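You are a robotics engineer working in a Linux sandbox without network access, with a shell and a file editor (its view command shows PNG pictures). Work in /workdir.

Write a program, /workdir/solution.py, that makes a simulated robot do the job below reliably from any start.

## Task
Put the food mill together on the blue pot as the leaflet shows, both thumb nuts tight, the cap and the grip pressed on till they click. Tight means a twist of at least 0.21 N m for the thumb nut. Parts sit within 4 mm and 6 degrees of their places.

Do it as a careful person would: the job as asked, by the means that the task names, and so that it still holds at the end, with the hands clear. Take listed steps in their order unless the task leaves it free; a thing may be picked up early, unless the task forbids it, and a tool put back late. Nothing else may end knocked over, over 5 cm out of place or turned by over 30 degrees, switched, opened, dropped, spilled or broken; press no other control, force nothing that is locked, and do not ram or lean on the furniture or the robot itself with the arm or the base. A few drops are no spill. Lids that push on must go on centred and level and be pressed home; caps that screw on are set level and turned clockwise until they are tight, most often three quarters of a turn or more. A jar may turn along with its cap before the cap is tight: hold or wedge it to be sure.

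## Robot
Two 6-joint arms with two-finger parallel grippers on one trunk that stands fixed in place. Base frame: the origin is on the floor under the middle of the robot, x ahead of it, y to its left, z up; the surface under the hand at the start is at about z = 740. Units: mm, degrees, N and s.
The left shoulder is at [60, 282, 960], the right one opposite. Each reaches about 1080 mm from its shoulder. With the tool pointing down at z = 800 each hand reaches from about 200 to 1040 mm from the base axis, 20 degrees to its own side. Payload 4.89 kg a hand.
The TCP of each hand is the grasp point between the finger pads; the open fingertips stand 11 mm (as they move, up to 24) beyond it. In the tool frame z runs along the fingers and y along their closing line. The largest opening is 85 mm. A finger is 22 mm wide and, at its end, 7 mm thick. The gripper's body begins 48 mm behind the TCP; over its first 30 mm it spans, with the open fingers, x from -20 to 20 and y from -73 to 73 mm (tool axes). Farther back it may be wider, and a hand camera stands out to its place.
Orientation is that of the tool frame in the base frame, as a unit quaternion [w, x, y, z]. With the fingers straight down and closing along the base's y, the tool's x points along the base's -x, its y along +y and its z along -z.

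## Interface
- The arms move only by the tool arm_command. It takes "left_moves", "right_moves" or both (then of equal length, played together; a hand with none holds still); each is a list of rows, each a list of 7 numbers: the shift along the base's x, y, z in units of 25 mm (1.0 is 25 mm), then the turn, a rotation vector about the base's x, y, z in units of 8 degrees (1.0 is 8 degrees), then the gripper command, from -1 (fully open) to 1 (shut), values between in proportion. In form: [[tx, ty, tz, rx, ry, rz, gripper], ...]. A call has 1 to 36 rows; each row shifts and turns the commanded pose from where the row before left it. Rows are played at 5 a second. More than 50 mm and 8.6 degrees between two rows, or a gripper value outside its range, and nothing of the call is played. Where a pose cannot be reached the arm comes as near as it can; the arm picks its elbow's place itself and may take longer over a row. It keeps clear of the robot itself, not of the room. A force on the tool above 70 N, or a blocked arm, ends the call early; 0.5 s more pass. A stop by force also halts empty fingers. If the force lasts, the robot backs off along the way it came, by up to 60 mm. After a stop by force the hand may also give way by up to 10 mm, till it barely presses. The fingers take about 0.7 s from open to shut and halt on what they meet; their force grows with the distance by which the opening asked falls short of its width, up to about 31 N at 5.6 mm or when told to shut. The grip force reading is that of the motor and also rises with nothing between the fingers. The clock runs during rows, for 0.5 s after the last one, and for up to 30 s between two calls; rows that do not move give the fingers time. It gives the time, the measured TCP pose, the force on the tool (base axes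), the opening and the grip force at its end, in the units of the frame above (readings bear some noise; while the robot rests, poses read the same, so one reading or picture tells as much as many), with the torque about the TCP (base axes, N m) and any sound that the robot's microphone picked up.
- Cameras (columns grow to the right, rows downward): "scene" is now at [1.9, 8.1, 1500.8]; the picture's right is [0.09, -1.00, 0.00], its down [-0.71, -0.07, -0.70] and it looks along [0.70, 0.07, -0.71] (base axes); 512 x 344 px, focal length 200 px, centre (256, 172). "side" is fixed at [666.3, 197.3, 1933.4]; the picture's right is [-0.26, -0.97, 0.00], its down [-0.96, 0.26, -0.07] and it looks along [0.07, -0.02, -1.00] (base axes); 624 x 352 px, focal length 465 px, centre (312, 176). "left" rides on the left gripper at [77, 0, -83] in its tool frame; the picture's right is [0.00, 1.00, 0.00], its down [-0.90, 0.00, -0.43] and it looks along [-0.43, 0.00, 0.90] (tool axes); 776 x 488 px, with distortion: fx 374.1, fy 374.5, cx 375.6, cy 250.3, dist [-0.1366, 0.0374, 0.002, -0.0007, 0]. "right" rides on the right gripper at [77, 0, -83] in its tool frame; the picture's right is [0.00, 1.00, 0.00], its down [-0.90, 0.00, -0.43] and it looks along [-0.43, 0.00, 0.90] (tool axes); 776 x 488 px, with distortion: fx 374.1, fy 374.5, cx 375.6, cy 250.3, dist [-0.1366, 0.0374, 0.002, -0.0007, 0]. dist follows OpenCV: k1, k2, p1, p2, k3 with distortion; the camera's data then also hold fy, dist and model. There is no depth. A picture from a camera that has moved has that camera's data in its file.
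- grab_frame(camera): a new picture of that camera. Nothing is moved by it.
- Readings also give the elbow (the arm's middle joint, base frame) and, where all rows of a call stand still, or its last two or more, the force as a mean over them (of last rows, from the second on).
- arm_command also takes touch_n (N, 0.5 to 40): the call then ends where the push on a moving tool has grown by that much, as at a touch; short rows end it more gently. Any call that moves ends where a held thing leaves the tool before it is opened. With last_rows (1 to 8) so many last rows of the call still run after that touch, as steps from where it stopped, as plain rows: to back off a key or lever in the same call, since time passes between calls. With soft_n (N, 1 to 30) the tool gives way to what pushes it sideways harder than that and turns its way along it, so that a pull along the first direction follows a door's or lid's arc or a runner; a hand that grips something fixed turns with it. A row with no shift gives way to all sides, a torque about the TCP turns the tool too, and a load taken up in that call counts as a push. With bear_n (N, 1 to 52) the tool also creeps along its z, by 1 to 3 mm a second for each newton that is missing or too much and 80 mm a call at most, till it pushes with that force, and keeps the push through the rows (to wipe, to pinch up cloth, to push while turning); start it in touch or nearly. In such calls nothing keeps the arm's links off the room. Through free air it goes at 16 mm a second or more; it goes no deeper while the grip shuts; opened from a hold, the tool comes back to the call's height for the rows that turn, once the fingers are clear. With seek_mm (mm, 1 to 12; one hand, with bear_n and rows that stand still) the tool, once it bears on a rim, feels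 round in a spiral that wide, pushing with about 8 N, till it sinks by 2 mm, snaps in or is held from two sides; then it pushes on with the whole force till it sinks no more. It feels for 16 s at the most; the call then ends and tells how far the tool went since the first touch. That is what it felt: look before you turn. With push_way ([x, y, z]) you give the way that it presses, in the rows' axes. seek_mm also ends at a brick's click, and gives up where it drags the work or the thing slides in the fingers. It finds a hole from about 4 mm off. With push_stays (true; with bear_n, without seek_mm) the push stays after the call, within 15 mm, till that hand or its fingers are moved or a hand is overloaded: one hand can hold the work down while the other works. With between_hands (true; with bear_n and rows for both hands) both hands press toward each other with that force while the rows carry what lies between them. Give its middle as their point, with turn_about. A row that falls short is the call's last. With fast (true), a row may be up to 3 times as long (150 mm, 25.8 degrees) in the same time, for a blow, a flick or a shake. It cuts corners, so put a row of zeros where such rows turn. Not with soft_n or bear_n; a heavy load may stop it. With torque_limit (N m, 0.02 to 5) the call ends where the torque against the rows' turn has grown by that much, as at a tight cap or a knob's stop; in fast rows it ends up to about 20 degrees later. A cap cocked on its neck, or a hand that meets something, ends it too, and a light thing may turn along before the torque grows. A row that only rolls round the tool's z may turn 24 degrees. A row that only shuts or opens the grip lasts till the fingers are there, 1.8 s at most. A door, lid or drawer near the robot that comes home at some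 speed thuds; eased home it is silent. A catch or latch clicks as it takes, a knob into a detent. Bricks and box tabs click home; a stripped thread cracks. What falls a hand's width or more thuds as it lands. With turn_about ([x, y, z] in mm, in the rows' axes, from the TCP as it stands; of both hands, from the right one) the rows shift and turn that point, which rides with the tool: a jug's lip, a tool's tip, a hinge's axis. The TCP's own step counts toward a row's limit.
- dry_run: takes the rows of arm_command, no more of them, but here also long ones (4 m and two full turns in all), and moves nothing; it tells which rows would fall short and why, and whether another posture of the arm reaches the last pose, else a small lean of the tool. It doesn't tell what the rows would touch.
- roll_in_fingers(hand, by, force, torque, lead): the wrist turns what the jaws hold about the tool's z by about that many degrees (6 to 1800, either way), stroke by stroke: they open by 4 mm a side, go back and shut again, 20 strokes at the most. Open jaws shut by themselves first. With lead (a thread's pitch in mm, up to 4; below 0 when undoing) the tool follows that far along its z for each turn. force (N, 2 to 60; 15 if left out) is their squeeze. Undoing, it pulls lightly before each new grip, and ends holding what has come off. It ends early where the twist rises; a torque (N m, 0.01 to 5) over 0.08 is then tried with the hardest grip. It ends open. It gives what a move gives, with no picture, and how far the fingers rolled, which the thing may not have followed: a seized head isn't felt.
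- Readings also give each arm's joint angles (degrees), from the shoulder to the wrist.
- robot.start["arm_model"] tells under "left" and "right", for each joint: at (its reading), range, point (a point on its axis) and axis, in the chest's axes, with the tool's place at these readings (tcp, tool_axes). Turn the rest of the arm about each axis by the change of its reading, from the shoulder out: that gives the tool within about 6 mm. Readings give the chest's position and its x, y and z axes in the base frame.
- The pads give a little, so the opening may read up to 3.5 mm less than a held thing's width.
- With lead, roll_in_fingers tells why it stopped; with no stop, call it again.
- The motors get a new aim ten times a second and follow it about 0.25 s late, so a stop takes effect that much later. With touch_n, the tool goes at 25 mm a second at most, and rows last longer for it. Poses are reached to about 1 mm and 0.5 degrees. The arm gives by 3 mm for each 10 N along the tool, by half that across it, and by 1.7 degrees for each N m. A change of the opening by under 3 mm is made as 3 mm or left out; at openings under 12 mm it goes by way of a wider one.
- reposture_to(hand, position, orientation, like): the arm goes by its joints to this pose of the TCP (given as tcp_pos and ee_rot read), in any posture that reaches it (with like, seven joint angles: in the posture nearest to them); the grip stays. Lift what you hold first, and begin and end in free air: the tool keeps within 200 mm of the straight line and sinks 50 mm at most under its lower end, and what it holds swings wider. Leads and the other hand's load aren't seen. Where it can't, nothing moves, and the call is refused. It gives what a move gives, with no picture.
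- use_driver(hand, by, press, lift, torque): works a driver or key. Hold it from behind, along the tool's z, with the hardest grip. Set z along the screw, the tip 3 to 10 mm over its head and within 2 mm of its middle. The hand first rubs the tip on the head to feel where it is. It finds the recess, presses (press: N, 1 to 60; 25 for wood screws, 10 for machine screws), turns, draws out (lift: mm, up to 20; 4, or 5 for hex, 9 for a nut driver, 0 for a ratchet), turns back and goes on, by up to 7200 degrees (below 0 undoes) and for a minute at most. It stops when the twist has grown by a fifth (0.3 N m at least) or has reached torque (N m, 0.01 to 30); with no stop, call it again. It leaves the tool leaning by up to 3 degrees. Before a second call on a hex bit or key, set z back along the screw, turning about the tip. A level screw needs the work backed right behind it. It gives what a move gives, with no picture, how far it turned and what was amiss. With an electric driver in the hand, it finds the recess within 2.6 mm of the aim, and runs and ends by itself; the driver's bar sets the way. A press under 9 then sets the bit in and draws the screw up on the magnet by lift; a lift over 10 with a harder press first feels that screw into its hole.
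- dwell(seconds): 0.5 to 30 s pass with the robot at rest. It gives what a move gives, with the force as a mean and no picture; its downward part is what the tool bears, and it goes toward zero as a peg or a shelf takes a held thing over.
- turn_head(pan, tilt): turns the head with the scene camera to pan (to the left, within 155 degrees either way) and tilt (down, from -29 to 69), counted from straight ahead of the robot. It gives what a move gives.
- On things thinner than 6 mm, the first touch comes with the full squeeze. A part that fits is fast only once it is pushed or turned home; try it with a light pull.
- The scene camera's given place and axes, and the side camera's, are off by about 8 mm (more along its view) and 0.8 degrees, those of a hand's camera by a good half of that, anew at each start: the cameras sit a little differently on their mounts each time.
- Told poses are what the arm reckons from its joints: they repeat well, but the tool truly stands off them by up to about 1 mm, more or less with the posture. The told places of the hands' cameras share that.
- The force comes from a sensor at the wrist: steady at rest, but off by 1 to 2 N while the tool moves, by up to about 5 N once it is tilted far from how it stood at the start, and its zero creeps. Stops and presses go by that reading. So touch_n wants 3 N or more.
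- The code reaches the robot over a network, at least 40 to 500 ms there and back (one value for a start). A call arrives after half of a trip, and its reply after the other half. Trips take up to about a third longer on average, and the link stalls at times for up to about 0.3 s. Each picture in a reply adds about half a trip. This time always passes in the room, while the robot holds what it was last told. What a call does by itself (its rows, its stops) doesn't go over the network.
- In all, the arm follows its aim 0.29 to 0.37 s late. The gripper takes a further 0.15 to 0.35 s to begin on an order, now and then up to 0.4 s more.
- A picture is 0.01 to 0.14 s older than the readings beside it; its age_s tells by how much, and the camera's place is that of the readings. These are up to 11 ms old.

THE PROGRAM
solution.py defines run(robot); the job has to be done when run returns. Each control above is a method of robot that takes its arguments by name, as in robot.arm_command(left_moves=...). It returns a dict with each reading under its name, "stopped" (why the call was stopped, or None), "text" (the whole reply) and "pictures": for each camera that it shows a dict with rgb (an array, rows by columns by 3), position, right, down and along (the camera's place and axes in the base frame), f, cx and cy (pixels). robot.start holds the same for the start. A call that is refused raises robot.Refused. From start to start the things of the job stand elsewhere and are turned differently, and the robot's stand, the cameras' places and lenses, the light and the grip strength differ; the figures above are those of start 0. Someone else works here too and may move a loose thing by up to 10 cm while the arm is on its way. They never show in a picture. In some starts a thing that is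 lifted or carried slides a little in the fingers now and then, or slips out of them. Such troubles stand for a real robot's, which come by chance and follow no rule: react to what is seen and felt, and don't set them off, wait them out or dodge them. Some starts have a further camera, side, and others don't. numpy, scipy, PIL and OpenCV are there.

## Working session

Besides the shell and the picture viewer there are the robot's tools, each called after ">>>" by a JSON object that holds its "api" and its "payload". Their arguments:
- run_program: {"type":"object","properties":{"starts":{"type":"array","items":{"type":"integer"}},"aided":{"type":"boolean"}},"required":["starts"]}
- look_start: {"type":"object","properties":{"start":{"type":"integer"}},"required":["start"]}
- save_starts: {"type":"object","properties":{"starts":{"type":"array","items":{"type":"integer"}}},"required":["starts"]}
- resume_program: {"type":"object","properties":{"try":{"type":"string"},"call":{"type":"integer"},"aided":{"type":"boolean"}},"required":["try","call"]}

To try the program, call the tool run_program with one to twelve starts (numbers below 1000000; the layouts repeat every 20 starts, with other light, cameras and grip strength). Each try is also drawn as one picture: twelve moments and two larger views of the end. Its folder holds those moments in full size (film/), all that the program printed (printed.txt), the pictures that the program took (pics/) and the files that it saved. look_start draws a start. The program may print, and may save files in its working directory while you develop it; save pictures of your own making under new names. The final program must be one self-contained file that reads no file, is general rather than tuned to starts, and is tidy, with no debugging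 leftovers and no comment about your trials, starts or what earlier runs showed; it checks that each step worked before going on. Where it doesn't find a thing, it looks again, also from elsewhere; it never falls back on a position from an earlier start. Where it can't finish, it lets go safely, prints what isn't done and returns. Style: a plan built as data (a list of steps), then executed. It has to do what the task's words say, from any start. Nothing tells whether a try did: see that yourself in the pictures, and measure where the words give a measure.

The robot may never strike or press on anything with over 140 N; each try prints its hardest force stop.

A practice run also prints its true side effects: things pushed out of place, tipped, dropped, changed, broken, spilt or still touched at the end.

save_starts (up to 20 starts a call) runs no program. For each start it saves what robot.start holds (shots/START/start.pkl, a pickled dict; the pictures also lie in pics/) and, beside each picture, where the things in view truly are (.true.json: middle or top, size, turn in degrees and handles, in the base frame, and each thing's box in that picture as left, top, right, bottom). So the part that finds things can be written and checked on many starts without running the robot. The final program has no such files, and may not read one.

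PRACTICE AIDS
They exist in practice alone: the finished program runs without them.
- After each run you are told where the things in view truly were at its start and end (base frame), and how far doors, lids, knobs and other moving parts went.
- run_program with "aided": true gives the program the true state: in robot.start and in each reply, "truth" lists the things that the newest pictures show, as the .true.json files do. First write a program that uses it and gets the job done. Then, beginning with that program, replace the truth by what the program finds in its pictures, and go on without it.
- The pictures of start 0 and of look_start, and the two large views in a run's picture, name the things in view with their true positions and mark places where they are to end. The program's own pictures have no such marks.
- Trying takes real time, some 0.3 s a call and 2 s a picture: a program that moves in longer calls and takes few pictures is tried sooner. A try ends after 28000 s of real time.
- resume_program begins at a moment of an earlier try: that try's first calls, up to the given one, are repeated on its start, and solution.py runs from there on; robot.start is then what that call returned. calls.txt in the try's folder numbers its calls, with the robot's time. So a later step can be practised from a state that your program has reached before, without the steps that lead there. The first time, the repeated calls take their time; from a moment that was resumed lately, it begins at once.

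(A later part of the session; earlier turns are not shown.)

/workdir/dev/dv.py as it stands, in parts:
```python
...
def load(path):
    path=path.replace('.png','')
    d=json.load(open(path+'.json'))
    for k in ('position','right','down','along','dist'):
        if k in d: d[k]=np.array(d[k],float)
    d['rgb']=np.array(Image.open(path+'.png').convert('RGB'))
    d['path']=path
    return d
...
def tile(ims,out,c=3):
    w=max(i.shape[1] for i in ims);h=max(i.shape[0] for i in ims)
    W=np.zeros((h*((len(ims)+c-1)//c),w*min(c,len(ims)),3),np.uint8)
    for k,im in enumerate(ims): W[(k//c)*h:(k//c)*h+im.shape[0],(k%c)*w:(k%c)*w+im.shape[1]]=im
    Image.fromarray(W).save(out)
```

```bash
mkdir -p /workdir/src; cd /workdir; cat > src/10_geometry.py <<'E'
import math

import cv2
import numpy as np
from scipy import ndimage
from scipy.spatial.transform import Rotation


# ----------------------------------------------------------------------------------------------
# Poses: 4 x 4 matrices, in mm; angles are in degrees
# ----------------------------------------------------------------------------------------------

def shift(x=0.0, y=0.0, z=0.0):
    pose = np.eye(4)
    pose[:3, 3] = x, y, z
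    return pose


def turn(x=0.0, y=0.0, z=0.0):
    """The turn by a rotation vector."""
    pose = np.eye(4)
    pose[:3, :3] = cv2.Rodrigues(np.radians([x, y, z], dtype=float))[0]
    return pose


def inv(pose):
    return np.linalg.inv(pose)


def apply(pose, points):
    return np.asarray(points, float) @ pose[:3, :3].T + pose[:3, 3]


def unit(vectors):
    return vectors / (np.linalg.norm(vectors, axis=-1, keepdims=True) + 1e-12)


def wrap(angle):
    return (angle + 180.0) % 360.0 - 180.0


def heading(pose, axis=0):
    return math.degrees(math.atan2(pose[1, axis], pose[0, axis]))


def lean(pose):
    """The angle between a pose's z and the vertical."""
    return math.degrees(math.acos(np.clip(pose[2, 2], -1, 1)))


def offset(start, end):
    """The shift and the rotation vector that lead from one pose to another."""
    spin = Rotation.from_matrix(end[:3, :3] @ start[:3, :3].T).as_rotvec(degrees=True)
    return np.r_[end[:3, 3] - start[:3, 3], spin]


def nudged(pose, step):
    """The pose after a shift and a turn about its own origin; undoes offset()."""
    moved = turn(*step[3:]) @ pose
    moved[:3, 3] = pose[:3, 3] + step[:3]
    return moved


def raised(pose, height):
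    return shift(z=height) @ pose


def apart(a, b):
    """The level distance between two poses."""
    return math.hypot(*(a[:2, 3] - b[:2, 3]))


# ----------------------------------------------------------------------------------------------
# Solids. Each tells its edges as seen from an eye, which rays it blocks, and how far points are
# from it.
# ----------------------------------------------------------------------------------------------

CREASE, OUTLINE = 0.4, 1.0      # how much an edge inside a silhouette counts, and one on it
SKIN = 0.4                      # a ray is not blocked by the surface that it starts from


def line(a, b, step):
    a, b = np.asarray(a, float), np.asarray(b, float)
    count = max(1, round(np.linalg.norm(b - a) / step))
    share = (np.arange(count)[:, None] + 0.5) / count
    return a + share * (b - a), np.tile(unit(b - a), (count, 1))


def stack(curves):
    points, tangents, weights = zip(*curves)
    weights = [np.broadcast_to(w, len(p)) for w, p in zip(weights, points)]
    return np.vstack(points), np.vstack(tangents), np.concatenate(weights)


class Box:
    def __init__(self, xs, ys, zs, at=np.eye(4), drawn=True):
        self.low, self.high = np.array([sorted(xs), sorted(ys), sorted(zs)], float).T
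        self.at, self.drawn = at, drawn

    def edges(self, eye, step):
        facing = np.array([eye < self.low, eye > self.high])
        bounds = np.array([self.low, self.high])
        curves = []
        for axis in range(3):
            u, v = (axis + 1) % 3, (axis + 2) % 3
            for i, j in ((0, 0), (0, 1), (1, 0), (1, 1)):
                ends = bounds.copy()
                ends[:, u], ends[:, v] = bounds[i, u], bounds[j, v]
                lit = int(facing[i, u]) + int(facing[j, v])
                curves.append((*line(*ends, step), (0.0, OUTLINE, CREASE)[lit]))
        return stack(curves)

    def blocks(self, starts, ways):
        ways = np.where(np.abs(ways) < 1e-9, 1e-9, ways)
        a, b = (self.low - starts) / ways, (self.high - starts) / ways
        enter, leave = np.minimum(a, b).max(1), np.maximum(a, b).min(1)
        return (leave > SKIN) & (leave > enter + 0.05)

    def gap(self, points):
        beyond = np.maximum(self.low - points, points - self.high)
        return np.linalg.norm(np.maximum(beyond, 0), axis=-1)


class Lathe:
    """A turned solid. Its section is a loop of (radius, height) that runs up the outer side."""

    def __init__(self, section, at=np.eye(4), drawn=True):
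        self.at, self.drawn = at, drawn
        self.a = np.array(section, float)
        self.b = np.roll(self.a, -1, 0)
        self.normals = unit((self.b - self.a)[:, ::-1] * [1, -1])

    def edges(self, eye, step):
        away, bearing = math.hypot(eye[0], eye[1]) + 1e-9, math.atan2(eye[1], eye[0])
        curves = []
        for k, ((r, z), (r2, z2)) in enumerate(zip(self.a, self.b)):
            before, after = self.normals[k - 1], self.normals[k]
            if r > 0:
                count = max(8, round(2 * math.pi * r / step))
                angle = np.arange(count) * 2 * math.pi / count
                cos, sin = np.cos(angle), np.sin(angle)
                sight = np.c_[eye[0] * cos + eye[1] * sin - r, np.full(count, eye[2] - z)]
                lit = (sight @ before > 0).astype(int) + (sight @ after > 0)
                weight = np.array([0.0, OUTLINE, CREASE * (before @ after < 0.8)])[lit]
                curves.append((np.c_[r * cos, r * sin, np.full(count, z)],
                               np.c_[-sin, cos, np.zeros(count)], weight))
            if abs(after[0]) > 1e-3 and max(r, r2) > 0:
                cos = (r - after[1] * (eye[2] - z) / after[0]) / away
                for side in (-1, 1):
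                    angle = bearing + side * math.acos(np.clip(cos, -1, 1))
                    out = np.array([math.cos(angle), math.sin(angle)])
                    seen = abs(cos) < 1 and after[0] > 0
                    curves.append((*line([*out * r, z], [*out * r2, z2], step), OUTLINE * seen))
        return stack(curves)

    def blocks(self, starts, ways):
        hit = np.zeros(len(starts), bool)
        rise = np.where(np.abs(ways[:, 2]) < 1e-9, 1e-9, ways[:, 2])
        for (r, z), (r2, z2) in zip(self.a, self.b):
            if z == z2:
                t = (z - starts[:, 2]) / rise
                radius = np.linalg.norm(starts[:, :2] + t[:, None] * ways[:, :2], axis=1)
                hit |= (t > SKIN) & (radius > min(r, r2)) & (radius < max(r, r2))
            elif max(r, r2) > 0:
                slope = (r2 - r) / (z2 - z)
                here = r + slope * (starts[:, 2] - z)
                a = (ways[:, :2] ** 2).sum(1) - (slope * rise) ** 2 + 1e-12
                b = (starts[:, :2] * ways[:, :2]).sum(1) - here * slope * rise
                root = b * b - a * ((starts[:, :2] ** 2).sum(1) - here ** 2)
                for side in (-1, 1):
                    t = (side * np.sqrt(np.abs(root)) - b) / a
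                    share = (starts[:, 2] + t * rise - z) / (z2 - z)
                    hit |= (root > 1e-6) & (t > SKIN) & (share > 0) & (share < 1)
        return hit

    def gap(self, points):
        flat = np.stack([np.hypot(points[..., 0], points[..., 1]), points[..., 2]], -1)[..., None, :]
        along = self.b - self.a
        share = np.clip(((flat - self.a) * along).sum(-1) / (along ** 2).sum(-1), 0, 1)
        return np.linalg.norm(flat - self.a - share[..., None] * along, axis=-1).min(-1)


class Blade(Lathe):
    """A spiral plate that climbs from `low` to `high` over `sweep` degrees, starting at x."""

    def __init__(self, inner, outer, low, high, sweep):
        super().__init__([(inner, 0), (outer, 0), (outer, high), (inner, high)])
        self.inner, self.outer, self.low, self.high = inner, outer, low, high
        self.sweep = math.radians(sweep)

    def point(self, radius, angle):
        height = self.low + (self.high - self.low) * angle / self.sweep
        return np.stack([radius * np.cos(angle), radius * np.sin(angle), height], -1)

    def edges(self, eye, step):
        angle = np.linspace(0, self.sweep, round(self.outer * self.sweep / step))
        rim = self.point(self.outer, angle)
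        curves = [(rim, unit(self.point(self.outer, angle + 1e-3) - rim), OUTLINE)]
        for end in (0.0, self.sweep):
            ends = self.point(self.inner, end), self.point(self.outer, end)
            curves.append((*line(*ends, step), OUTLINE))
        return stack(curves)

    def blocks(self, starts, ways):
        hit = np.zeros(len(starts), bool)
        rise = np.where(np.abs(ways[:, 2]) < 1e-9, 1e-9, ways[:, 2])
        for height in np.linspace(self.low, self.high, 12):
            t = (height - starts[:, 2]) / rise
            x, y = (starts[:, :2] + t[:, None] * ways[:, :2]).T
            angle, radius = np.arctan2(y, x) % (2 * math.pi), np.hypot(x, y)
            level = np.abs(self.point(1.0, angle)[:, 2] - height) < 1.3
            hit |= (t > 5) & level & (radius < self.outer) & (angle < self.sweep)
        return hit


def rod(radius, low, high, **more):
    return Lathe([(0, low), (radius, low), (radius, high), (0, high)], **more)


def blocked(solids, pose, points, eye):
    """Which of the points do these solids, standing at `pose`, hide from the eye?"""
    hidden = np.zeros(len(points), bool)
    for solid in solids:
        back = inv(pose @ solid.at)
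        starts = apply(back, points)
        hidden |= solid.blocks(starts, unit(apply(back, eye) - starts))
    return hidden


def gap(solids, pose, points):
    return np.min([solid.gap(apply(inv(pose @ solid.at), points)) for solid in solids], 0)
E
cat > src/30_fit.py <<'E'


# ----------------------------------------------------------------------------------------------
# Fitting shapes to the edges in pictures
# ----------------------------------------------------------------------------------------------

class View:
    """A picture from a hand's camera, with the pose of the tool and its opening at the time."""

    def __init__(self, picture, hand, width):
        self.hand, self.width = hand, width
        self.tool = picture_pose(picture) @ inv(hand.told_mount)
        self.image = cv2.GaussianBlur(picture["rgb"].astype(np.float32), (0, 0), 0.7)
        self.focal = np.array([picture["f"], picture.get("fy", picture["f"])])
        self.centre = np.array([picture["cx"], picture["cy"]])
        self.lens = picture.get("dist", np.zeros(5))

    @property
    def pose(self):
        return self.tool @ self.hand.mount

    def pixels(self, points):
        local = apply(inv(self.pose), points)
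        depth = np.maximum(local[..., 2], 1.0)
        x, y = np.clip(local[..., 0] / depth, -2, 2), np.clip(local[..., 1] / depth, -2, 2)
        k1, k2, p1, p2, k3 = self.lens
        r2 = x * x + y * y
        scale = 1 + r2 * (k1 + r2 * (k2 + r2 * k3))
        bent = np.stack([x * scale + 2 * p1 * x * y + p2 * (r2 + 2 * x * x),
                         y * scale + 2 * p2 * x * y + p1 * (r2 + 2 * y * y)], -1)
        return bent * self.focal + self.centre

    def shows(self, pixels, margin=3):
        size = np.array(self.image.shape[1::-1])
        return np.all((pixels > margin) & (pixels < size - 1 - margin), -1)

    def colours(self, pixels):
        pixels = np.asarray(pixels, np.float32)
        if pixels.ndim == 2:
            return self.colours(pixels[None])[0]
        return cv2.remap(self.image, pixels[..., 0], pixels[..., 1], cv2.INTER_CUBIC,
                         borderMode=cv2.BORDER_REPLICATE)


def picture_pose(picture):
    pose = shift(*picture["position"])
    axes = np.array([picture["right"], picture["down"], picture["along"]], float).T
    pose[:3, :3] = Rotation.from_matrix(axes).as_matrix()
    return pose


class Trace:
    """The visible edge points of a shape in one view. `screens` are what else may hide them."""

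    def __init__(self, solids, pose, view, screens=(), spacing=3.0):
        eye = view.pose[:3, 3]
        step = spacing * np.linalg.norm(eye - pose[:3, 3]) / view.focal[0]
        curves = []
        for solid in solids:
            if solid.drawn:
                points, tangents, weights = solid.edges(apply(inv(pose @ solid.at), eye), step)
                curves.append((apply(solid.at, points), tangents @ solid.at[:3, :3].T, weights))
        points, tangents, weights = stack(curves)
        keep = (weights > 0) & view.shows(view.pixels(apply(pose, points)))
        for others, place in [(solids, pose), *screens]:
            keep[keep] = ~blocked(others, place, apply(pose, points[keep]), eye)
        self.view, self.keep = view, keep
        self.points, self.tangents, self.weights = points[keep], tangents[keep], weights[keep]

    def project(self, pose):
        """The edge points' pixels and the directions across the edges there."""
        points = apply(pose, self.points)
        pixels = self.view.pixels(points)
        along = unit(self.view.pixels(points + 0.1 * self.tangents @ pose[:3, :3].T) - pixels)
        return pixels, along[:, ::-1] * [1, -1]

    def match(self, pose, reach):
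        """For each point: how far across the picture's edge lies, in pixels, and how clear it is."""
        pixels, across = self.project(pose)
        if not len(pixels):
            return np.zeros(0), np.zeros(0), across
        taps = np.arange(-reach - 1.5, reach + 1.6, 0.5)
        strip = self.view.colours(pixels[:, None] + taps[None, :, None] * across[:, None])
        level = strip.mean((1, 2))[:, None] + 30.0
        slope = np.linalg.norm(strip[:, 2:] - strip[:, :-2], axis=2) / level
        left, middle, right = slope[:, :-2], slope[:, 1:-1], slope[:, 2:]
        peak = (middle >= left) & (middle > right)
        merit = peak * np.sqrt(middle) * np.exp(-0.5 * (taps[2:-2] / reach) ** 2)
        best = np.arange(len(pixels)), merit.argmax(1)
        bend = np.minimum(left[best] - 2 * middle[best] + right[best], -1e-6)
        miss = taps[2:-2][best[1]] + 0.25 * (left[best] - right[best]) / bend
        clear = np.clip((middle[best] - 0.02) / 0.10, 0, 1) * peak[best]
        return np.where(peak[best], miss, 0.0), clear, across

    def equations(self, pose, reach):
        """Weighted rows of the fit: the pull of a shift of each point, and what it misses."""
        miss, clear, across = self.match(pose, reach)
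        points = apply(pose, self.points)
        pixels = self.view.pixels(points)
        pull = np.stack([((self.view.pixels(points + 0.1 * axis) - pixels) * across).sum(1) / 0.1
                         for axis in np.eye(3)], 1)
        weight = np.sqrt(self.weights * clear / (1 + (miss / (0.3 * reach)) ** 2) ** 2)
        return points, pull * weight[:, None], miss * weight

    def support(self, pose, within=1.2):
        """The weight of the points that lie on an edge of the picture, and that of all."""
        miss, clear, _ = self.match(pose, 2.0)
        return np.array([(self.weights * clear * (np.abs(miss) < within)).sum(), self.weights.sum()])


def levers(points, pull, pivot, axes):
    """How the misses answer a shift along `axes` and a turn about them at `pivot`."""
    return np.c_[pull @ axes, np.radians(np.cross(points - pivot, pull)) @ axes]


def in_base(step, axes):
    return np.r_[axes @ step[:3], axes @ step[3:]]


def fit(solids, pose, views, slack, screens=(), reaches=(6, 3, 1.5), axes=np.eye(3)):
    """Pulls a shape onto its edges. `slack` is how far it may be off along and about `axes`.

    Returns the pose and the share of the shape's edges that the pictures bear out."""
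    slack = np.asarray(slack, float)
    moved = np.zeros(6)
    for reach in reaches:
        traces = [Trace(solids, pose, view, [(hand_solids(view.width), view.tool), *screens])
                  for view in views]
        for _ in range(4):
            rows = [trace.equations(pose, reach) for trace in traces]
            lever = np.vstack([levers(p, pull, pose[:3, 3], axes) for p, pull, _ in rows]) * slack
            miss = np.concatenate([row[2] for row in rows])
            step = np.linalg.solve(lever.T @ lever + np.eye(6), lever.T @ miss - moved)
            moved += step
            pose = nudged(pose, in_base(step * slack, axes))
    good, total = sum(trace.support(pose) for trace in traces)
    return pose, good / (total + 5.0)
E
cat > src/20_shapes.py <<'E'


# ----------------------------------------------------------------------------------------------
# The shapes of the hand and of the parts. A part's origin is under its axis, at its foot.
# ----------------------------------------------------------------------------------------------

def tip_reach(width):
    """How far the fingertips stand beyond the TCP at an opening."""
    return math.sqrt(57.15 ** 2 - (width / 2 - 5.2) ** 2) - 32.6


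def pads(width):
    tip = tip_reach(width)
    return [Box((-11, 11), (side * width / 2, side * (width / 2 + 7.4)), (tip - 37.5, tip))
            for side in (-1, 1)]


def hand_solids(width):
    """What of the hand its own camera sees, a little oversize."""
    tip, half = tip_reach(width), width / 2
    solids = [Box((-30, 30), (-75, 75), (-80, -47))]
    for side in (-1, 1):
        solids += [Box((-11.5, 11.5), (side * (half - 0.3), side * (half + 8)), (tip - 38, tip + 0.5)),
                   Box((-9, 9), (side * (half + 7), side * (half + 17)), (tip - 40, tip - 8)),
                   Box((-19, 19), (side * (half - 0.3), side * (half + 42)), (-50, tip - 37))]
    return solids


def along_x(y, z):
    return shift(0, y, z) @ turn(y=90)


def along_y(x, z):
    return shift(x, 0, z) @ turn(x=-90)


def shapes(d):
    S = {}
    S["pot"] = [Lathe([(0, 0), (d["pr"], 0), (d["pr"], d["ph"]), (d["pi"], d["ph"]), (d["pi"], 3), (0, 3)])] + [
        rod(d["phr"], -22, 22, at=along_y(side * d["phx"], d["phz"])) for side in (-1, 1)] + [
        rod(d["phr"], *sorted((side * 90, side * 110)), at=along_x(y * d["phy"], d["phz"])) for side in (-1, 1) for y in (-1, 1)]
    S["bowl"] = [Lathe([(d["b0"], 0), (63, 0), (80, 33), (d["bf"], 33), (d["bf"], d["bfz"]), (d["bw"], d["bfz"]), (d["br"], d["bh"]), (d["bi"], d["bh"]),
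                        (d["bm"], d["bmz"]), (d["bs"], d["bsz"]), (d["bs"], d["blz"]), (d["b0"], d["blz"])])] + [
        Box((side * 99, side * d["lx"]), (-d["ly"], d["ly"]), (d["lz"] - 4, d["lz"])) for side in (-1, 1)] + [
        rod(3, d["lz"], d["sz"], at=shift(side * d["sx"])) for side in (-1, 1)] + [
        Lathe([(0, d["he"]), (8, d["he"]), (d["hr"], d["he"] + 5), (d["hr"], -122), (8.5, -110), (0, -110)], at=along_y(0, d["hz"]))]
    S["disc"] = [Lathe([(0, 0), (d["dr"], 0), (d["dr"], d["dt"]), (d["dp"], d["dt"]), (d["dp"], 20), (4, d["dh"]), (0, d["dh"])])]
    S["sweeper"] = [Lathe([(0, 0), (d["wh"], 0), (d["wh"], 30), (14, d["wz"]), (d["ws"], d["wz"]), (d["ws"], 89), (0, 89)]),
                    Box((-d["wq"], d["wq"]), (-d["wq"], d["wq"]), (89, 106)), rod(d["wt"], 106, 117), Blade(17, d["wr"], d["wl"], d["wu"], d["wa"])]
    S["spring"] = [Lathe([(d["si"], 0), (d["so"], 0), (d["so"], d["sh"]), (d["si"], d["sh"])])]
    S["collar"] = [Lathe([(d["ci"], 0), (d["co"], 0), (d["co"], d["ch"]), (d["ci"], d["ch"])])]
    S["bar"] = [Box((-d["ax"], d["ax"]), (-d["ay"], d["ay"]), (0, d["az"])), Lathe([(d["ai"], 0), (d["ao"], 0), (d["ao"], d["ah"]), (d["ai"], d["ah"])])] + [
        rod(d["ae"], d["az"] - 0.01, d["az"], at=shift(side * d["aex"])) for side in (-1, 1)]
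    S["nut"] = [Lathe([(d["ni"], 0), (d["nb"], 0), (d["nb"], d["nz"]), (d["no"], d["nz"]), (d["no"], d["nc"]), (d["nt"], d["nh"]), (d["ni"], d["nh"])])]
    S["crank"] = [Box((-d["kq"], d["kq"]), (-d["kq"], d["kq"]), (0, d["kh"])), Box((12, d["kx"]), (-d["ky"], d["ky"]), (d["k0"], d["kz"])),
                  rod(d["kp"], d["kz"], d["kt"], at=shift(d["kpx"])), Box((-d["ki"], d["ki"]), (-d["ki"], d["ki"]), (d["kh"] - 0.01, d["kh"]))]
    S["cap"] = [Lathe([(0, 0), (d["qr"], 0), (d["qr"], d["qz"]), (8, d["qm"]), (0, d["qh"])])]
    S["grip"] = [Lathe([(4, 0), (d["g0"], 0), (d["g1"], d["gz1"]), (d["g2"], d["gz2"]), (d["g2"], d["gz3"]), (d["g3"], d["gz4"]), (0, d["gh"]), (0, 24), (4, 24)])]
    return S


DIMS = dict(pr=90, ph=85, pi=87, phr=5, phx=125, phz=73, phy=35,
            b0=53, bf=99, bfz=36, bw=84, br=99, bh=80, bi=96, bm=80, bmz=34, bs=61, bsz=7, blz=3, lx=123, ly=14, lz=80, sz=101, sx=111, he=-190, hr=11, hz=72,
            dr=60, dt=3, dp=6, dh=23, wh=17, wz=34, ws=5, wq=3.5, wt=2.7, wr=56, wl=2, wu=25, wa=330, si=7, so=9.8, sh=28, ci=5.4, co=14, ch=11,
            ax=124, ay=12, az=10, ai=5.5, ao=12, ah=16, ae=3.7, aex=111, ni=3.3, nb=9, nz=5, no=14.5, nc=15.5, nt=13, nh=17,
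            kq=12, kh=16, kx=82, ky=8, k0=1, kz=11, kp=4, kt=36, kpx=75, ki=3.8, qr=11, qz=14.5, qm=17, qh=19, g0=12.5, g1=12, gz1=28, g2=16, gz2=34, gz3=39, g3=13, gz4=44, gh=46)
E
cat > dev/ld.py <<'E'
import glob, pickle, json, sys, types, os
import numpy as np
np.set_printoptions(precision=2, suppress=True, linewidth=200)
sys.path.insert(0, '/workdir/dev')
import dv
exec(''.join(open(f).read() for f in sorted(glob.glob('/workdir/src/*.py'))))
NOM = shift(77, 0, -83.7) @ np.array([[0, -.9024, -.4309, 0], [1, 0, 0, 0], [0, -.4309, .9024, 0], [0, 0, 0, 1]])
NOM[:3, :3] = Rotation.from_matrix(NOM[:3, :3]).as_matrix()
class FH:
    def __init__(s, name, mount): s.name = name; s.told_mount = mount.copy(); s.mount = mount.copy()
def told_mount0(h):
    d = pickle.load(open('/workdir/shots/0/start.pkl', 'rb'))
    T = shift(*d[h + '_tcp_pos']); T[:3, :3] = Rotation.from_matrix(np.array(d['arm_model'][h]['tool_axes']).T).as_matrix()
    return inv(T) @ picture_pose(d['pictures'][h])
NAMES = {'blue enamel pot': 'pot', 'food mill bowl': 'bowl', 'sieve disc': 'disc', 'spiral sweeper': 'sweeper', 'coil spring': 'spring', 'white collar': 'collar',
         'cross bar': 'bar', 'red crank': 'crank', 'thumb nut': 'nut', 'wooden grip': 'grip', 'red cap': 'cap', 'leaflet': 'leaflet'}
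def true_pose(t):
    n = NAMES[t['name']]; c = t['centre']
    if n == 'grip' and t['tilt'] > 45:
        return None
    P = shift(*c) @ turn(z=t['yaw']) @ shift(z=-t['size'][2] / 2)
    if abs(P[2, 3] - 740) < 1.1: P[2, 3] = 740
    if n == 'bowl': P = P @ shift(y=45)
    if n == 'crank': P = P @ shift(x=-35)
    return P
def draw(view, items, box=None, s=3):
    im = cv2.resize(view.image.clip(0, 255).astype(np.uint8), None, fx=s, fy=s, interpolation=cv2.INTER_CUBIC)
    allp = []
    for solids, pose, *scr in items:
        t = Trace(solids, pose, view, scr[0] if scr else []); px, _ = t.project(pose); allp.append(px)
        for p, w in zip(px, t.weights): cv2.circle(im, tuple(((p + .5) * s * 16 - 8).astype(int)), 14, (0, 255, 0) if w > .9 else (255, 0, 255), -1, cv2.LINE_AA, 4)
    if box == 'auto':
        a = np.vstack(allp); box = np.r_[a.min(0) - 8, a.max(0) + 8].clip(0, None) if len(a) else None
    if box is not None: b = (np.array(box) * s).astype(int); im = im[b[1]:b[3], b[0]:b[2]]
    return im
E
cat > dev/dims.py <<'E'
# joint fit of camera mounts, part poses and dimensions on the start-0 close-ups
exec(open('/workdir/dev/ld.py').read())
hands={h:FH(h,told_mount0(h)) for h in ('left','right')}
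f=np.array([1.256,5.247,-6.311,0.321,-0.28,-0.115]); hands['right'].mount=hands['right'].mount@shift(*f[:3])@turn(*f[3:])
f=np.array([-.7,-2.3,3.5,-.28,.45,-.39]); hands['left'].mount=hands['left'].mount@shift(*f[:3])@turn(*f[3:])
views=[]
for fn in sorted(glob.glob('/workdir/runs/003_start0/pics/*.png'))+sorted(glob.glob('/workdir/runs/005_start0/pics/*.png')):
    h=fn.split('_')[-1][:-4]
    if h in hands and '000_' not in fn: v=View(dv.load(fn),hands[h],85.2); v.fn=fn; v.tool0=v.tool.copy(); views.append(v)
th=[t for t in json.load(open('/workdir/shots/0/pics/000_scene.true.json'))['things'] if t['centre'][:2]!=[611,275]]
poses={NAMES[t['name']]:true_pose(t) for t in th}
poses['grip']=shift(576,-175,755)@turn(z=13)@turn(y=-83)@shift(z=-23)
D=dict(DIMS); D.update(fx=11,fo=7.4,fl=37.5,ft=0,fw=0)
def allshapes(D):
    S=shapes(D); tip=tip_reach(85.2)+D['ft']; w=42.6+D['fw']
    S['pads']=[Box((-D['fx'],D['fx']),(s*w,s*(w+D['fo'])),(tip-D['fl'],tip)) for s in (-1,1)]
    return S
fixed=dict(ph=.05,sz=.1,dh=.1,sh=.3,ch=.3,ah=.3,kt=.3,nh=.3,gh=.3,qh=.3,fx=.3)
keys=list(D); D0=dict(D); names=list(poses)
nv=len(views); N=12+6*len(names)+len(keys)+6*nv
sig=np.r_[[5,5,5,.5,.5,.5]*2,np.concatenate([[3,3,.02,.01,.01,3] if n!='grip' else [3,3,3,3,3,3] for n in names]),[fixed.get(k,1.5) for k in keys],[.5,.5,.5,.04,.04,.04]*nv]
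tot=np.zeros(N)
for it,reach in enumerate([5,5,4,3,3,2,2,1.5,1.5,1.5,1.2,1.2]):
    S=allshapes(D); Sk={k:allshapes({**D,k:D[k]+.002}) for k in keys}
    H=np.diag(1/sig**2); b=-tot/sig**2; stats={}
    for vi,v in enumerate(views):
        eye=v.pose[:3,3]; hi=0 if v.hand.name=='left' else 6
        for ni,n in enumerate(names+['pads']):
            P=v.tool if n=='pads' else poses[n]
            if n!='pads' and (np.linalg.norm(P[:3,3]-eye)>(480 if n in('pot','bowl','bar','sweeper','disc') else 330)): continue
            scr=[] if n=='pads' else [(hand_solids(85.2),v.tool)]+[(S[m],poses[m]) for m in names if m!=n and m in('pot','bowl','sweeper','grip')]
            t=Trace(S[n],P,v,scr)
            if len(t.points)<15: continue
            pts,pull,miss=t.equations(P,reach)
            sc=.3 if n=='pads' else 1/np.sqrt(max(1,len(pts)/150))
            pull=pull*sc; miss=miss*sc
            J=np.zeros((len(pts),N))
            J[:,hi:hi+6]=-levers(pts,pull,eye,v.tool[:3,:3])
            if n!='pads':
                J[:,12+6*ni:18+6*ni]=levers(pts,pull,P[:3,3],np.eye(3))
                o=N-6*nv+6*vi; J[:,o:o+6]=-levers(pts,pull,v.tool[:3,3],np.eye(3))
            step=3*np.linalg.norm(eye-P[:3,3])/v.focal[0]
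            for ki,k in enumerate(keys):
                A=Sk[k][n]
                if all(np.array_equal(getattr(x,'a',getattr(x,'low',0)),getattr(y,'a',getattr(y,'low',0))) and np.array_equal(getattr(x,'high',0),getattr(y,'high',0)) and np.array_equal(x.at,y.at) and getattr(x,'sweep',0)==getattr(y,'sweep',0) and np.array_equal(getattr(x,'low',0),getattr(y,'low',0)) for x,y in zip(A,S[n])): continue
                q=np.vstack([apply(s.at,s.edges(apply(inv(P@s.at),eye),step)[0]) for s in A])
                if len(q)!=len(t.keep): continue
                J[:,12+6*len(names)+ki]=((apply(P,q[t.keep])-pts)/.002*pull).sum(1)
            H+=J.T@J; b+=J.T@miss
            stats.setdefault(n,[]).append(t.support(P,.6))
    d=np.linalg.solve(H,b)*1.3; tot+=d
    for i,h in enumerate(('left','right')): hands[h].mount=nudged(hands[h].mount,d[6*i:6*i+6])
    for ni,n in enumerate(names): poses[n]=nudged(poses[n],d[12+6*ni:18+6*ni])
    for ki,k in enumerate(keys): D[k]+=d[12+6*len(names)+ki]
    for vi,v in enumerate(views): v.tool=nudged(v.tool,d[N-6*nv+6*vi:][:6])
print({n:round(float(sum(s)[0]/sum(s)[1]),2) for n,s in stats.items()})
sd=np.sqrt(np.diag(np.linalg.inv(H)))
print(' '.join('%s=%.2f(%.1f)'%(k,D[k],sd[12+6*len(names)+i]) for i,k in enumerate(keys)))
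for h in hands: print(h,offset(hands[h].told_mount,hands[h].mount),hands[h].mount[:3,3])
for n in names: print(n,poses[n][:3,3],round(heading(poses[n]),1),round(lean(poses[n]),1))
print('view errs',np.array([offset(v.tool0,v.tool) for v in views]).std(0),np.array([offset(v.tool0,v.tool) for v in views]).mean(0))
S=allshapes(D)
def V(k): return [v for v in views if '003_start0/pics/%03d'%k in v.fn][0]
ims=[draw(V(k),[(S[n],poses[n])],'auto',s) for k,n,s in [(100,'bowl',1.4),(92,'bowl',1.6),(85,'pot',1.5),(60,'sweeper',2),(24,'crank',2.5),(12,'grip',4.5),(71,'nut',5),(46,'disc',2.2)]]
ims.append(draw(V(5),[(S['pads'],V(5).tool)],(130,310,270,460),3.4))
dv.tile(ims,'/tmp/m.png',3)
pickle.dump((D,{h:hands[h].mount for h in hands},poses),open('/workdir/dev/dims.pkl','wb'))
E
time python3 dev/dims.py
```

```text
{'crank': 0.75, 'grip': 0.66, 'cap': 0.83, 'pads': 0.71, 'disc': 0.79, 'sweeper': 0.82, 'bar': 0.78, 'spring': 0.52, 'pot': 0.39, 'collar': 0.73, 'nut': 0.66, 'bowl': 0.62}
pr=87.98(0.1) ph=85.00(0.0) pi=86.78(0.1) phr=4.47(0.1) phx=123.23(0.2) phz=71.72(0.2) phy=35.06(0.2) b0=53.05(0.2) bf=98.23(0.4) bfz=35.21(0.5) bw=82.73(0.4) br=99.06(0.1) bh=80.37(0.2) bi=95.62(0.2) bm=80.00(1.5) bmz=34.00(1.5) bs=60.70(0.3) bsz=7.08(1.4) blz=3.17(0.5) lx=122.83(0.3) ly=13.60(0.2) lz=79.74(0.3) sz=101.00(0.1) sx=110.95(0.5) he=-189.10(0.7) hr=11.50(0.2) hz=68.25(0.3) dr=59.67(0.1) dt=2.79(0.1) dp=5.93(0.1) dh=23.01(0.1) wh=16.91(0.1) wz=34.14(0.1) ws=4.92(0.1) wq=3.34(0.1) wt=2.48(0.1) wr=56.02(0.1) wl=2.97(0.1) wu=25.15(0.1) wa=332.29(0.3) si=7.47(0.1) so=9.33(0.1) sh=27.49(0.1) ci=5.84(0.1) co=14.04(0.1) ch=11.40(0.1) ax=123.79(0.1) ay=11.94(0.0) az=9.85(0.1) ai=6.23(0.2) ao=12.01(0.1) ah=16.07(0.1) ae=3.88(0.1) aex=110.03(0.1) ni=4.03(0.1) nb=9.10(0.2) nz=5.85(0.2) no=15.13(0.1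) nc=15.59(0.2) nt=13.60(0.1) nh=16.95(0.1) kq=11.94(0.0) kh=16.03(0.1) kx=81.46(0.1) ky=8.34(0.0) k0=0.45(0.1) kz=9.55(0.1) kp=4.03(0.2) kt=36.00(0.3) kpx=75.15(0.3) ki=3.86(0.1) qr=10.86(0.0) qz=14.66(0.1) qm=17.13(0.2) qh=19.00(0.3) g0=11.98(0.1) g1=12.09(0.1) gz1=27.99(0.1) g2=15.64(0.1) gz2=32.52(0.2) gz3=39.19(0.3) g3=13.08(0.2) gz4=43.21(0.1) gh=46.00(0.2) fx=11.08(0.0) fo=6.67(0.0) fl=37.75(0.1) ft=1.18(0.2) fw=0.49(0.1)
left [-0.83 -0.63  5.74 -0.1   0.02 -0.18] [ 76.55  -0.07 -77.68]
right [-0.75  2.01 -6.56  0.32  0.27  0.08] [ 76.89   1.59 -90.52]
pot [798.35 225.63 740.  ] -90.2 0.0
bowl [851.   650.72 740.  ] 28.8 0.0
disc [829.52  -0.68 740.01] -82.0 0.0
sweeper [ 826.75 -182.67  740.  ] -62.8 0.0
spring [573.23  88.87 740.  ] 18.0 0.0
collar [652.53 493.81 740.  ] -92.0 0.0
bar [691.82 -79.95 740.  ] -81.9 0.0
crank [620.42 -33.7  740.  ] 146.3 0.0
nut [627.66 337.24 740.  ] -24.0 0.0
grip [ 597.87 -169.57  751.89] 13.1 83.5
cap [ 557.86 -101.42  740.  ] -36.0 0.0
view errs [0.22 0.23 0.2  0.01 0.01 0.01] [ 0.   -0.   -0.08 -0.    0.    0.  ]
real	0m45.658s
user	1m28.266s
sys	0m0.315s
```

View /tmp/m.png

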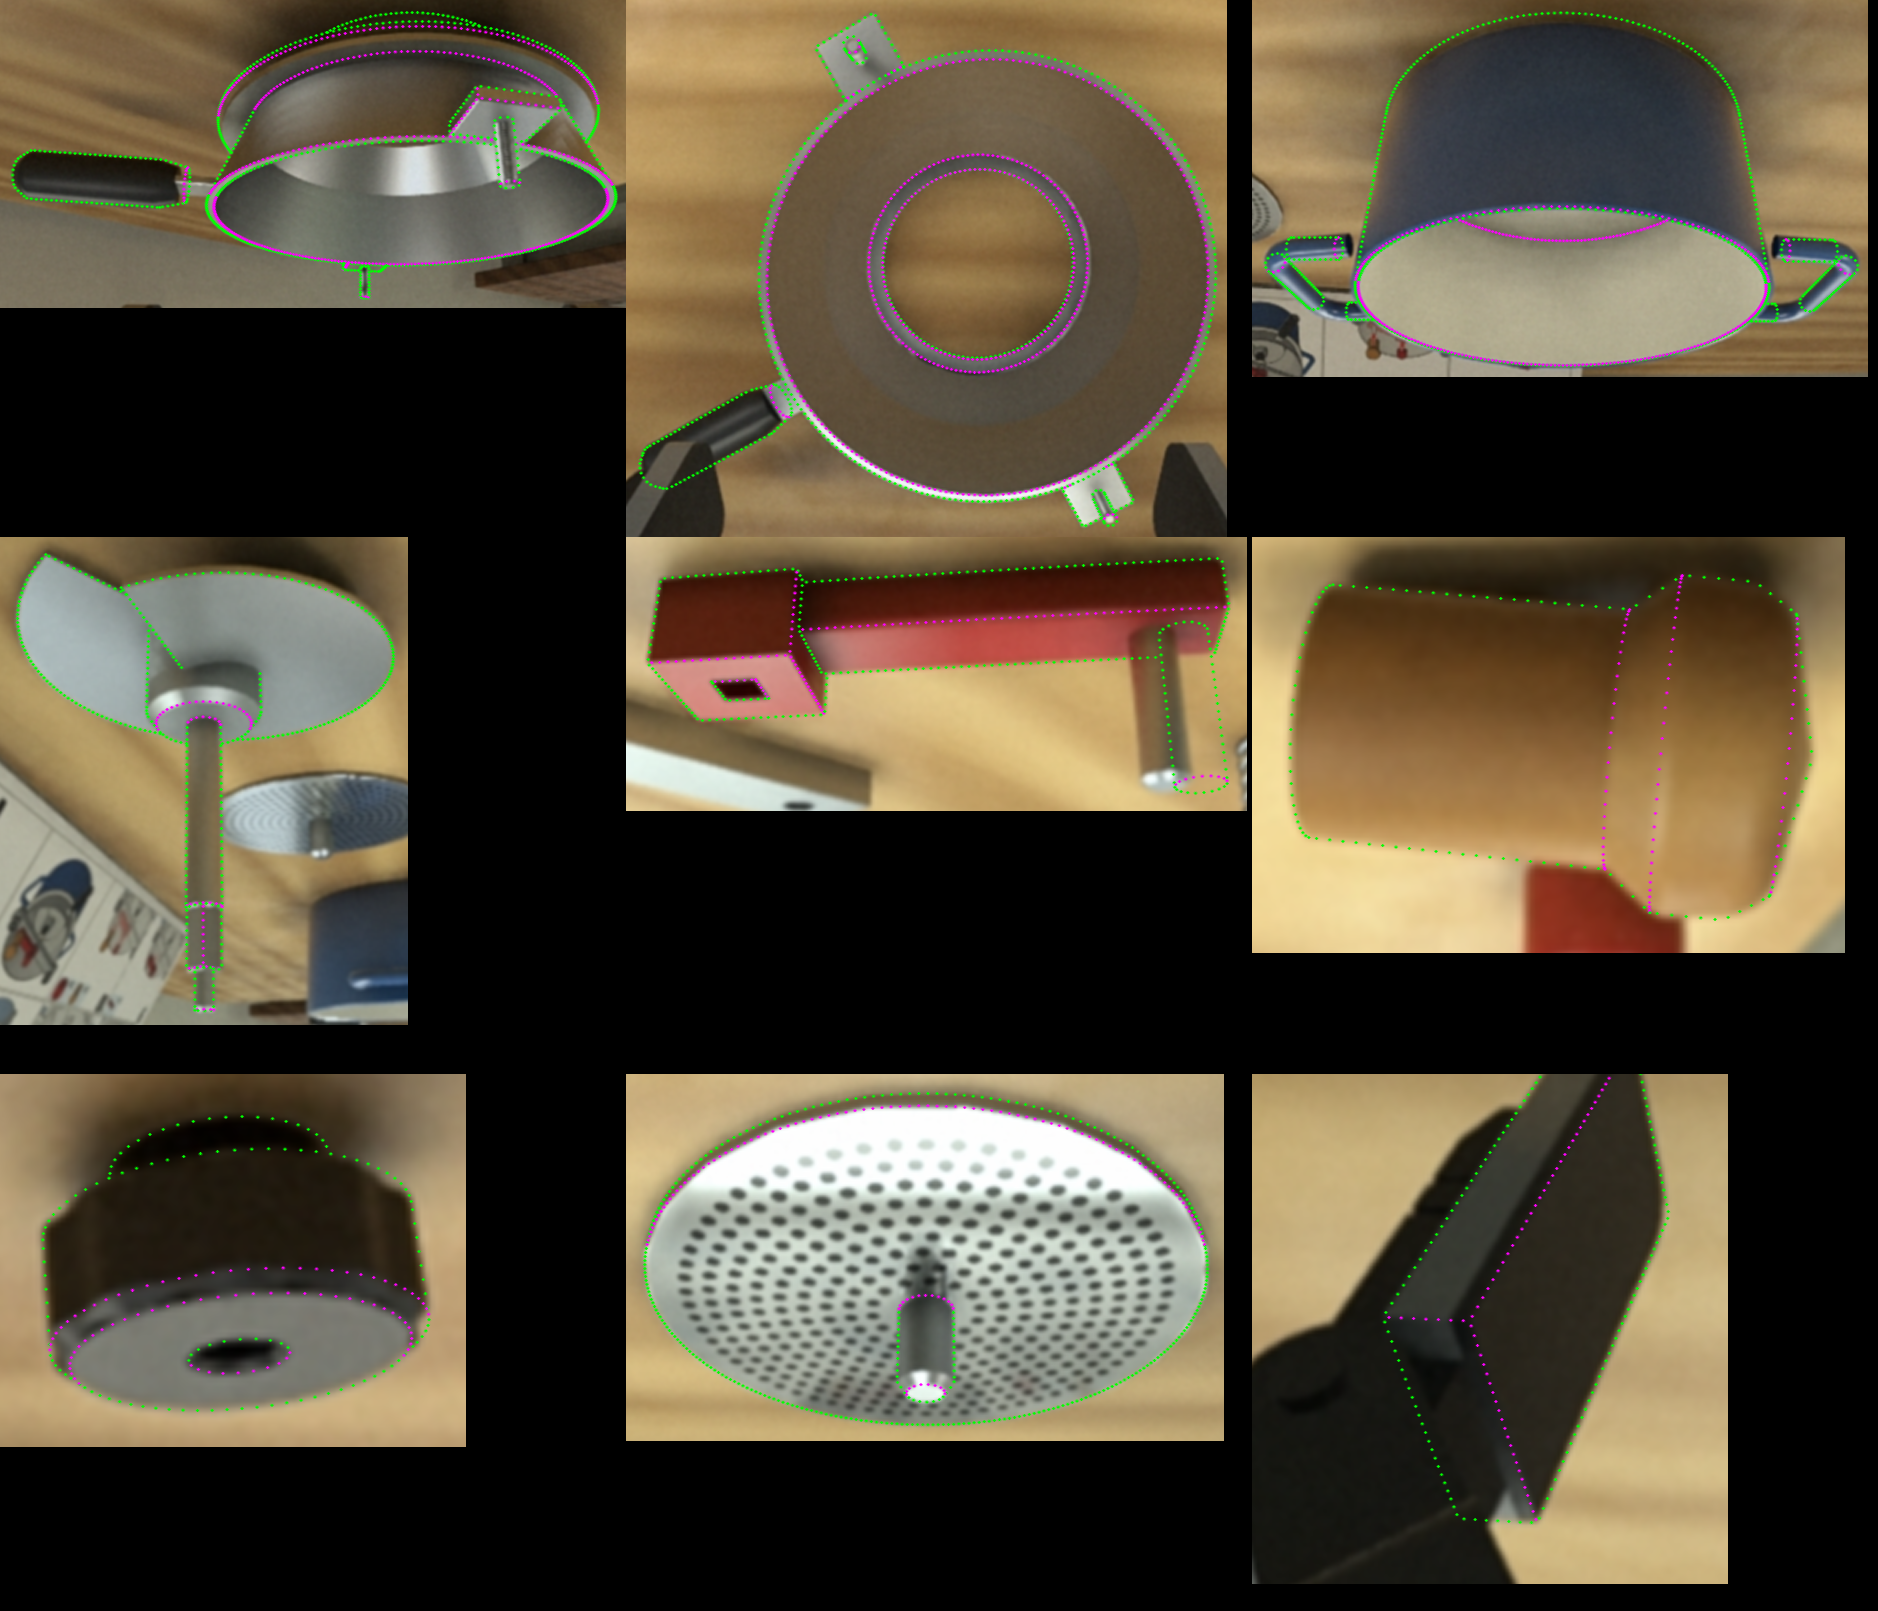

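```bash
cd /workdir; python3 - <<'E'
import re
s=open('src/20_shapes.py').read()
s=s.replace('[(0, 0), (d["pr"], 0), (d["pr"], d["ph"])','[(0, 0), (d["pb"], 0), (d["p0"], d["pz"]), (d["pr"], d["ph"])').replace('(d["pi"], 3), (0, 3)','(d["pi"], 9), (82, 3), (0, 3)')
s=s.replace('(80, 33), (d["bf"], 33)','(84, d["bfu"]), (d["bf"], d["bfu"])').replace('(d["bf"], d["bfz"]), (d["bw"], d["bfz"])','(d["bf"], d["bfz"]), (d["bw"], d["bfz"])')
s=s.replace('pr=90,','pb=84, p0=90, pz=6, pr=90,').replace('bfz=36, bw=84','bfu=39, bfz=42, bw=85').replace('bm=80, bmz=34','bm=81, bmz=40').replace('kpx=75','kpx=70').replace('hz=72','hz=68').replace('sx=111','sx=110').replace('aex=111','aex=110').replace('phx=125, phz=73','phx=124.5, phz=72')
open('src/20_shapes.py','w').write(s)
s=open('dev/dims.py').read()
s=s.replace("D.update(fx=11,fo=7.4,fl=37.5,ft=0,fw=0)","D.update(fx=11,fo=7.2,fl=37.5,ft=0,fw=0)")
s=s.replace("[3,3,.02,.01,.01,3] if","[3,3,.3,.01,.01,3] if")
s=s.replace("[(100,'bowl',1.4),(92,'bowl',1.6),(85,'pot',1.5),(60,'sweeper',2),(24,'crank',2.5),(12,'grip',4.5),(71,'nut',5),(46,'disc',2.2)]","[(100,'bowl',1.9),(96,'bowl',2.2),(85,'pot',1.9),(60,'pot',5)]").replace("ims.append(draw(V(5)","0 and ims.append(draw(V(5)").replace("'/tmp/m.png',3","'/tmp/m.png',2")
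open('dev/dims.py','w').write(s)
E
export OMP_NUM_THREADS=1 OPENBLAS_NUM_THREADS=1; time python3 dev/dims.py
```

```text
{'crank': 0.81, 'grip': 0.65, 'cap': 0.83, 'pads': 0.71, 'disc': 0.78, 'sweeper': 0.82, 'bar': 0.68, 'spring': 0.45, 'pot': 0.36, 'collar': 0.7, 'nut': 0.67, 'bowl': 0.72}
pb=85.08(0.3) p0=87.33(0.2) pz=2.41(0.2) pr=88.66(0.1) ph=85.00(0.0) pi=86.47(0.2) phr=4.00(0.1) phx=123.35(0.2) phz=71.27(0.2) phy=35.12(0.2) b0=53.04(0.2) bf=96.16(0.2) bfu=36.69(0.3) bfz=39.79(0.3) bw=84.23(0.3) br=99.12(0.1) bh=80.68(0.2) bi=95.68(0.2) bm=81.00(1.5) bmz=40.00(1.5) bs=60.68(0.3) bsz=7.12(1.4) blz=3.49(0.5) lx=122.89(0.3) ly=13.70(0.2) lz=80.00(0.3) sz=101.00(0.1) sx=110.14(0.4) he=-189.50(0.8) hr=10.74(0.2) hz=67.75(0.3) dr=59.69(0.1) dt=2.75(0.1) dp=5.95(0.1) dh=23.00(0.1) wh=16.92(0.1) wz=34.30(0.2) ws=4.92(0.1) wq=3.34(0.1) wt=2.53(0.1) wr=56.02(0.1) wl=3.13(0.2) wu=25.28(0.2) wa=332.31(0.3) si=7.44(0.1) so=9.29(0.1) sh=27.69(0.2) ci=5.85(0.1) co=14.04(0.1) ch=11.40(0.1) ax=123.80(0.1) ay=11.94(0.0) az=10.22(0.1) ai=5.97(0.2) ao=11.95(0.1) ah=15.96(0.2) ae=3.87(0.1) aex=110.02(0.1) ni=4.01(0.2) nb=9.03(0.3) nz=5.97(0.3) no=15.16(0.1) nc=15.69(0.3) nt=13.61(0.1) nh=17.02(0.2) kq=11.94(0.0) kh=15.91(0.1) kx=81.45(0.1) ky=8.38(0.0) k0=0.40(0.1) kz=9.47(0.1) kp=3.94(0.0) kt=35.94(0.2) kpx=70.03(0.1) ki=3.86(0.1) qr=10.86(0.0) qz=14.67(0.1) qm=17.14(0.2) qh=19.00(0.3) g0=11.97(0.1) g1=12.10(0.1) gz1=28.00(0.1) g2=15.59(0.1) gz2=32.45(0.2) gz3=39.35(0.3) g3=13.12(0.2) gz4=43.20(0.1) gh=46.01(0.2) fx=11.07(0.0) fo=6.67(0.0) fl=37.73(0.1) ft=0.85(0.2) fw=0.46(0.1)
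left [-0.87 -0.68  5.46 -0.11  0.01 -0.19] [ 76.51  -0.11 -77.96]
right [-0.79  2.01 -6.82  0.32  0.27  0.08] [ 76.85   1.59 -90.78]
pot [798.3  225.67 739.92] -90.2 0.0
bowl [851.06 650.85 739.88] 28.7 0.0
disc [829.5   -0.7  740.37] -82.0 0.0
sweeper [ 826.74 -182.68  740.15] -62.8 0.0
spring [573.25  88.88 739.68] 18.0 0.0
collar [652.49 493.71 740.24] -92.0 0.0
bar [691.84 -79.96 739.91] -81.9 0.0
crank [620.44 -33.74 740.38] 146.4 0.0
nut [627.91 337.2  740.07] -24.0 0.0
grip [ 597.92 -169.59  752.15] 13.1 83.5
cap [ 557.9  -101.43  740.2 ] -36.0 0.0
view errs [0.18 0.23 0.19 0.01 0.01 0.01] [ 0.   -0.   -0.05 -0.    0.    0.  ]
real	0m50.023s
user	0m49.316s
sys	0m0.142s
```

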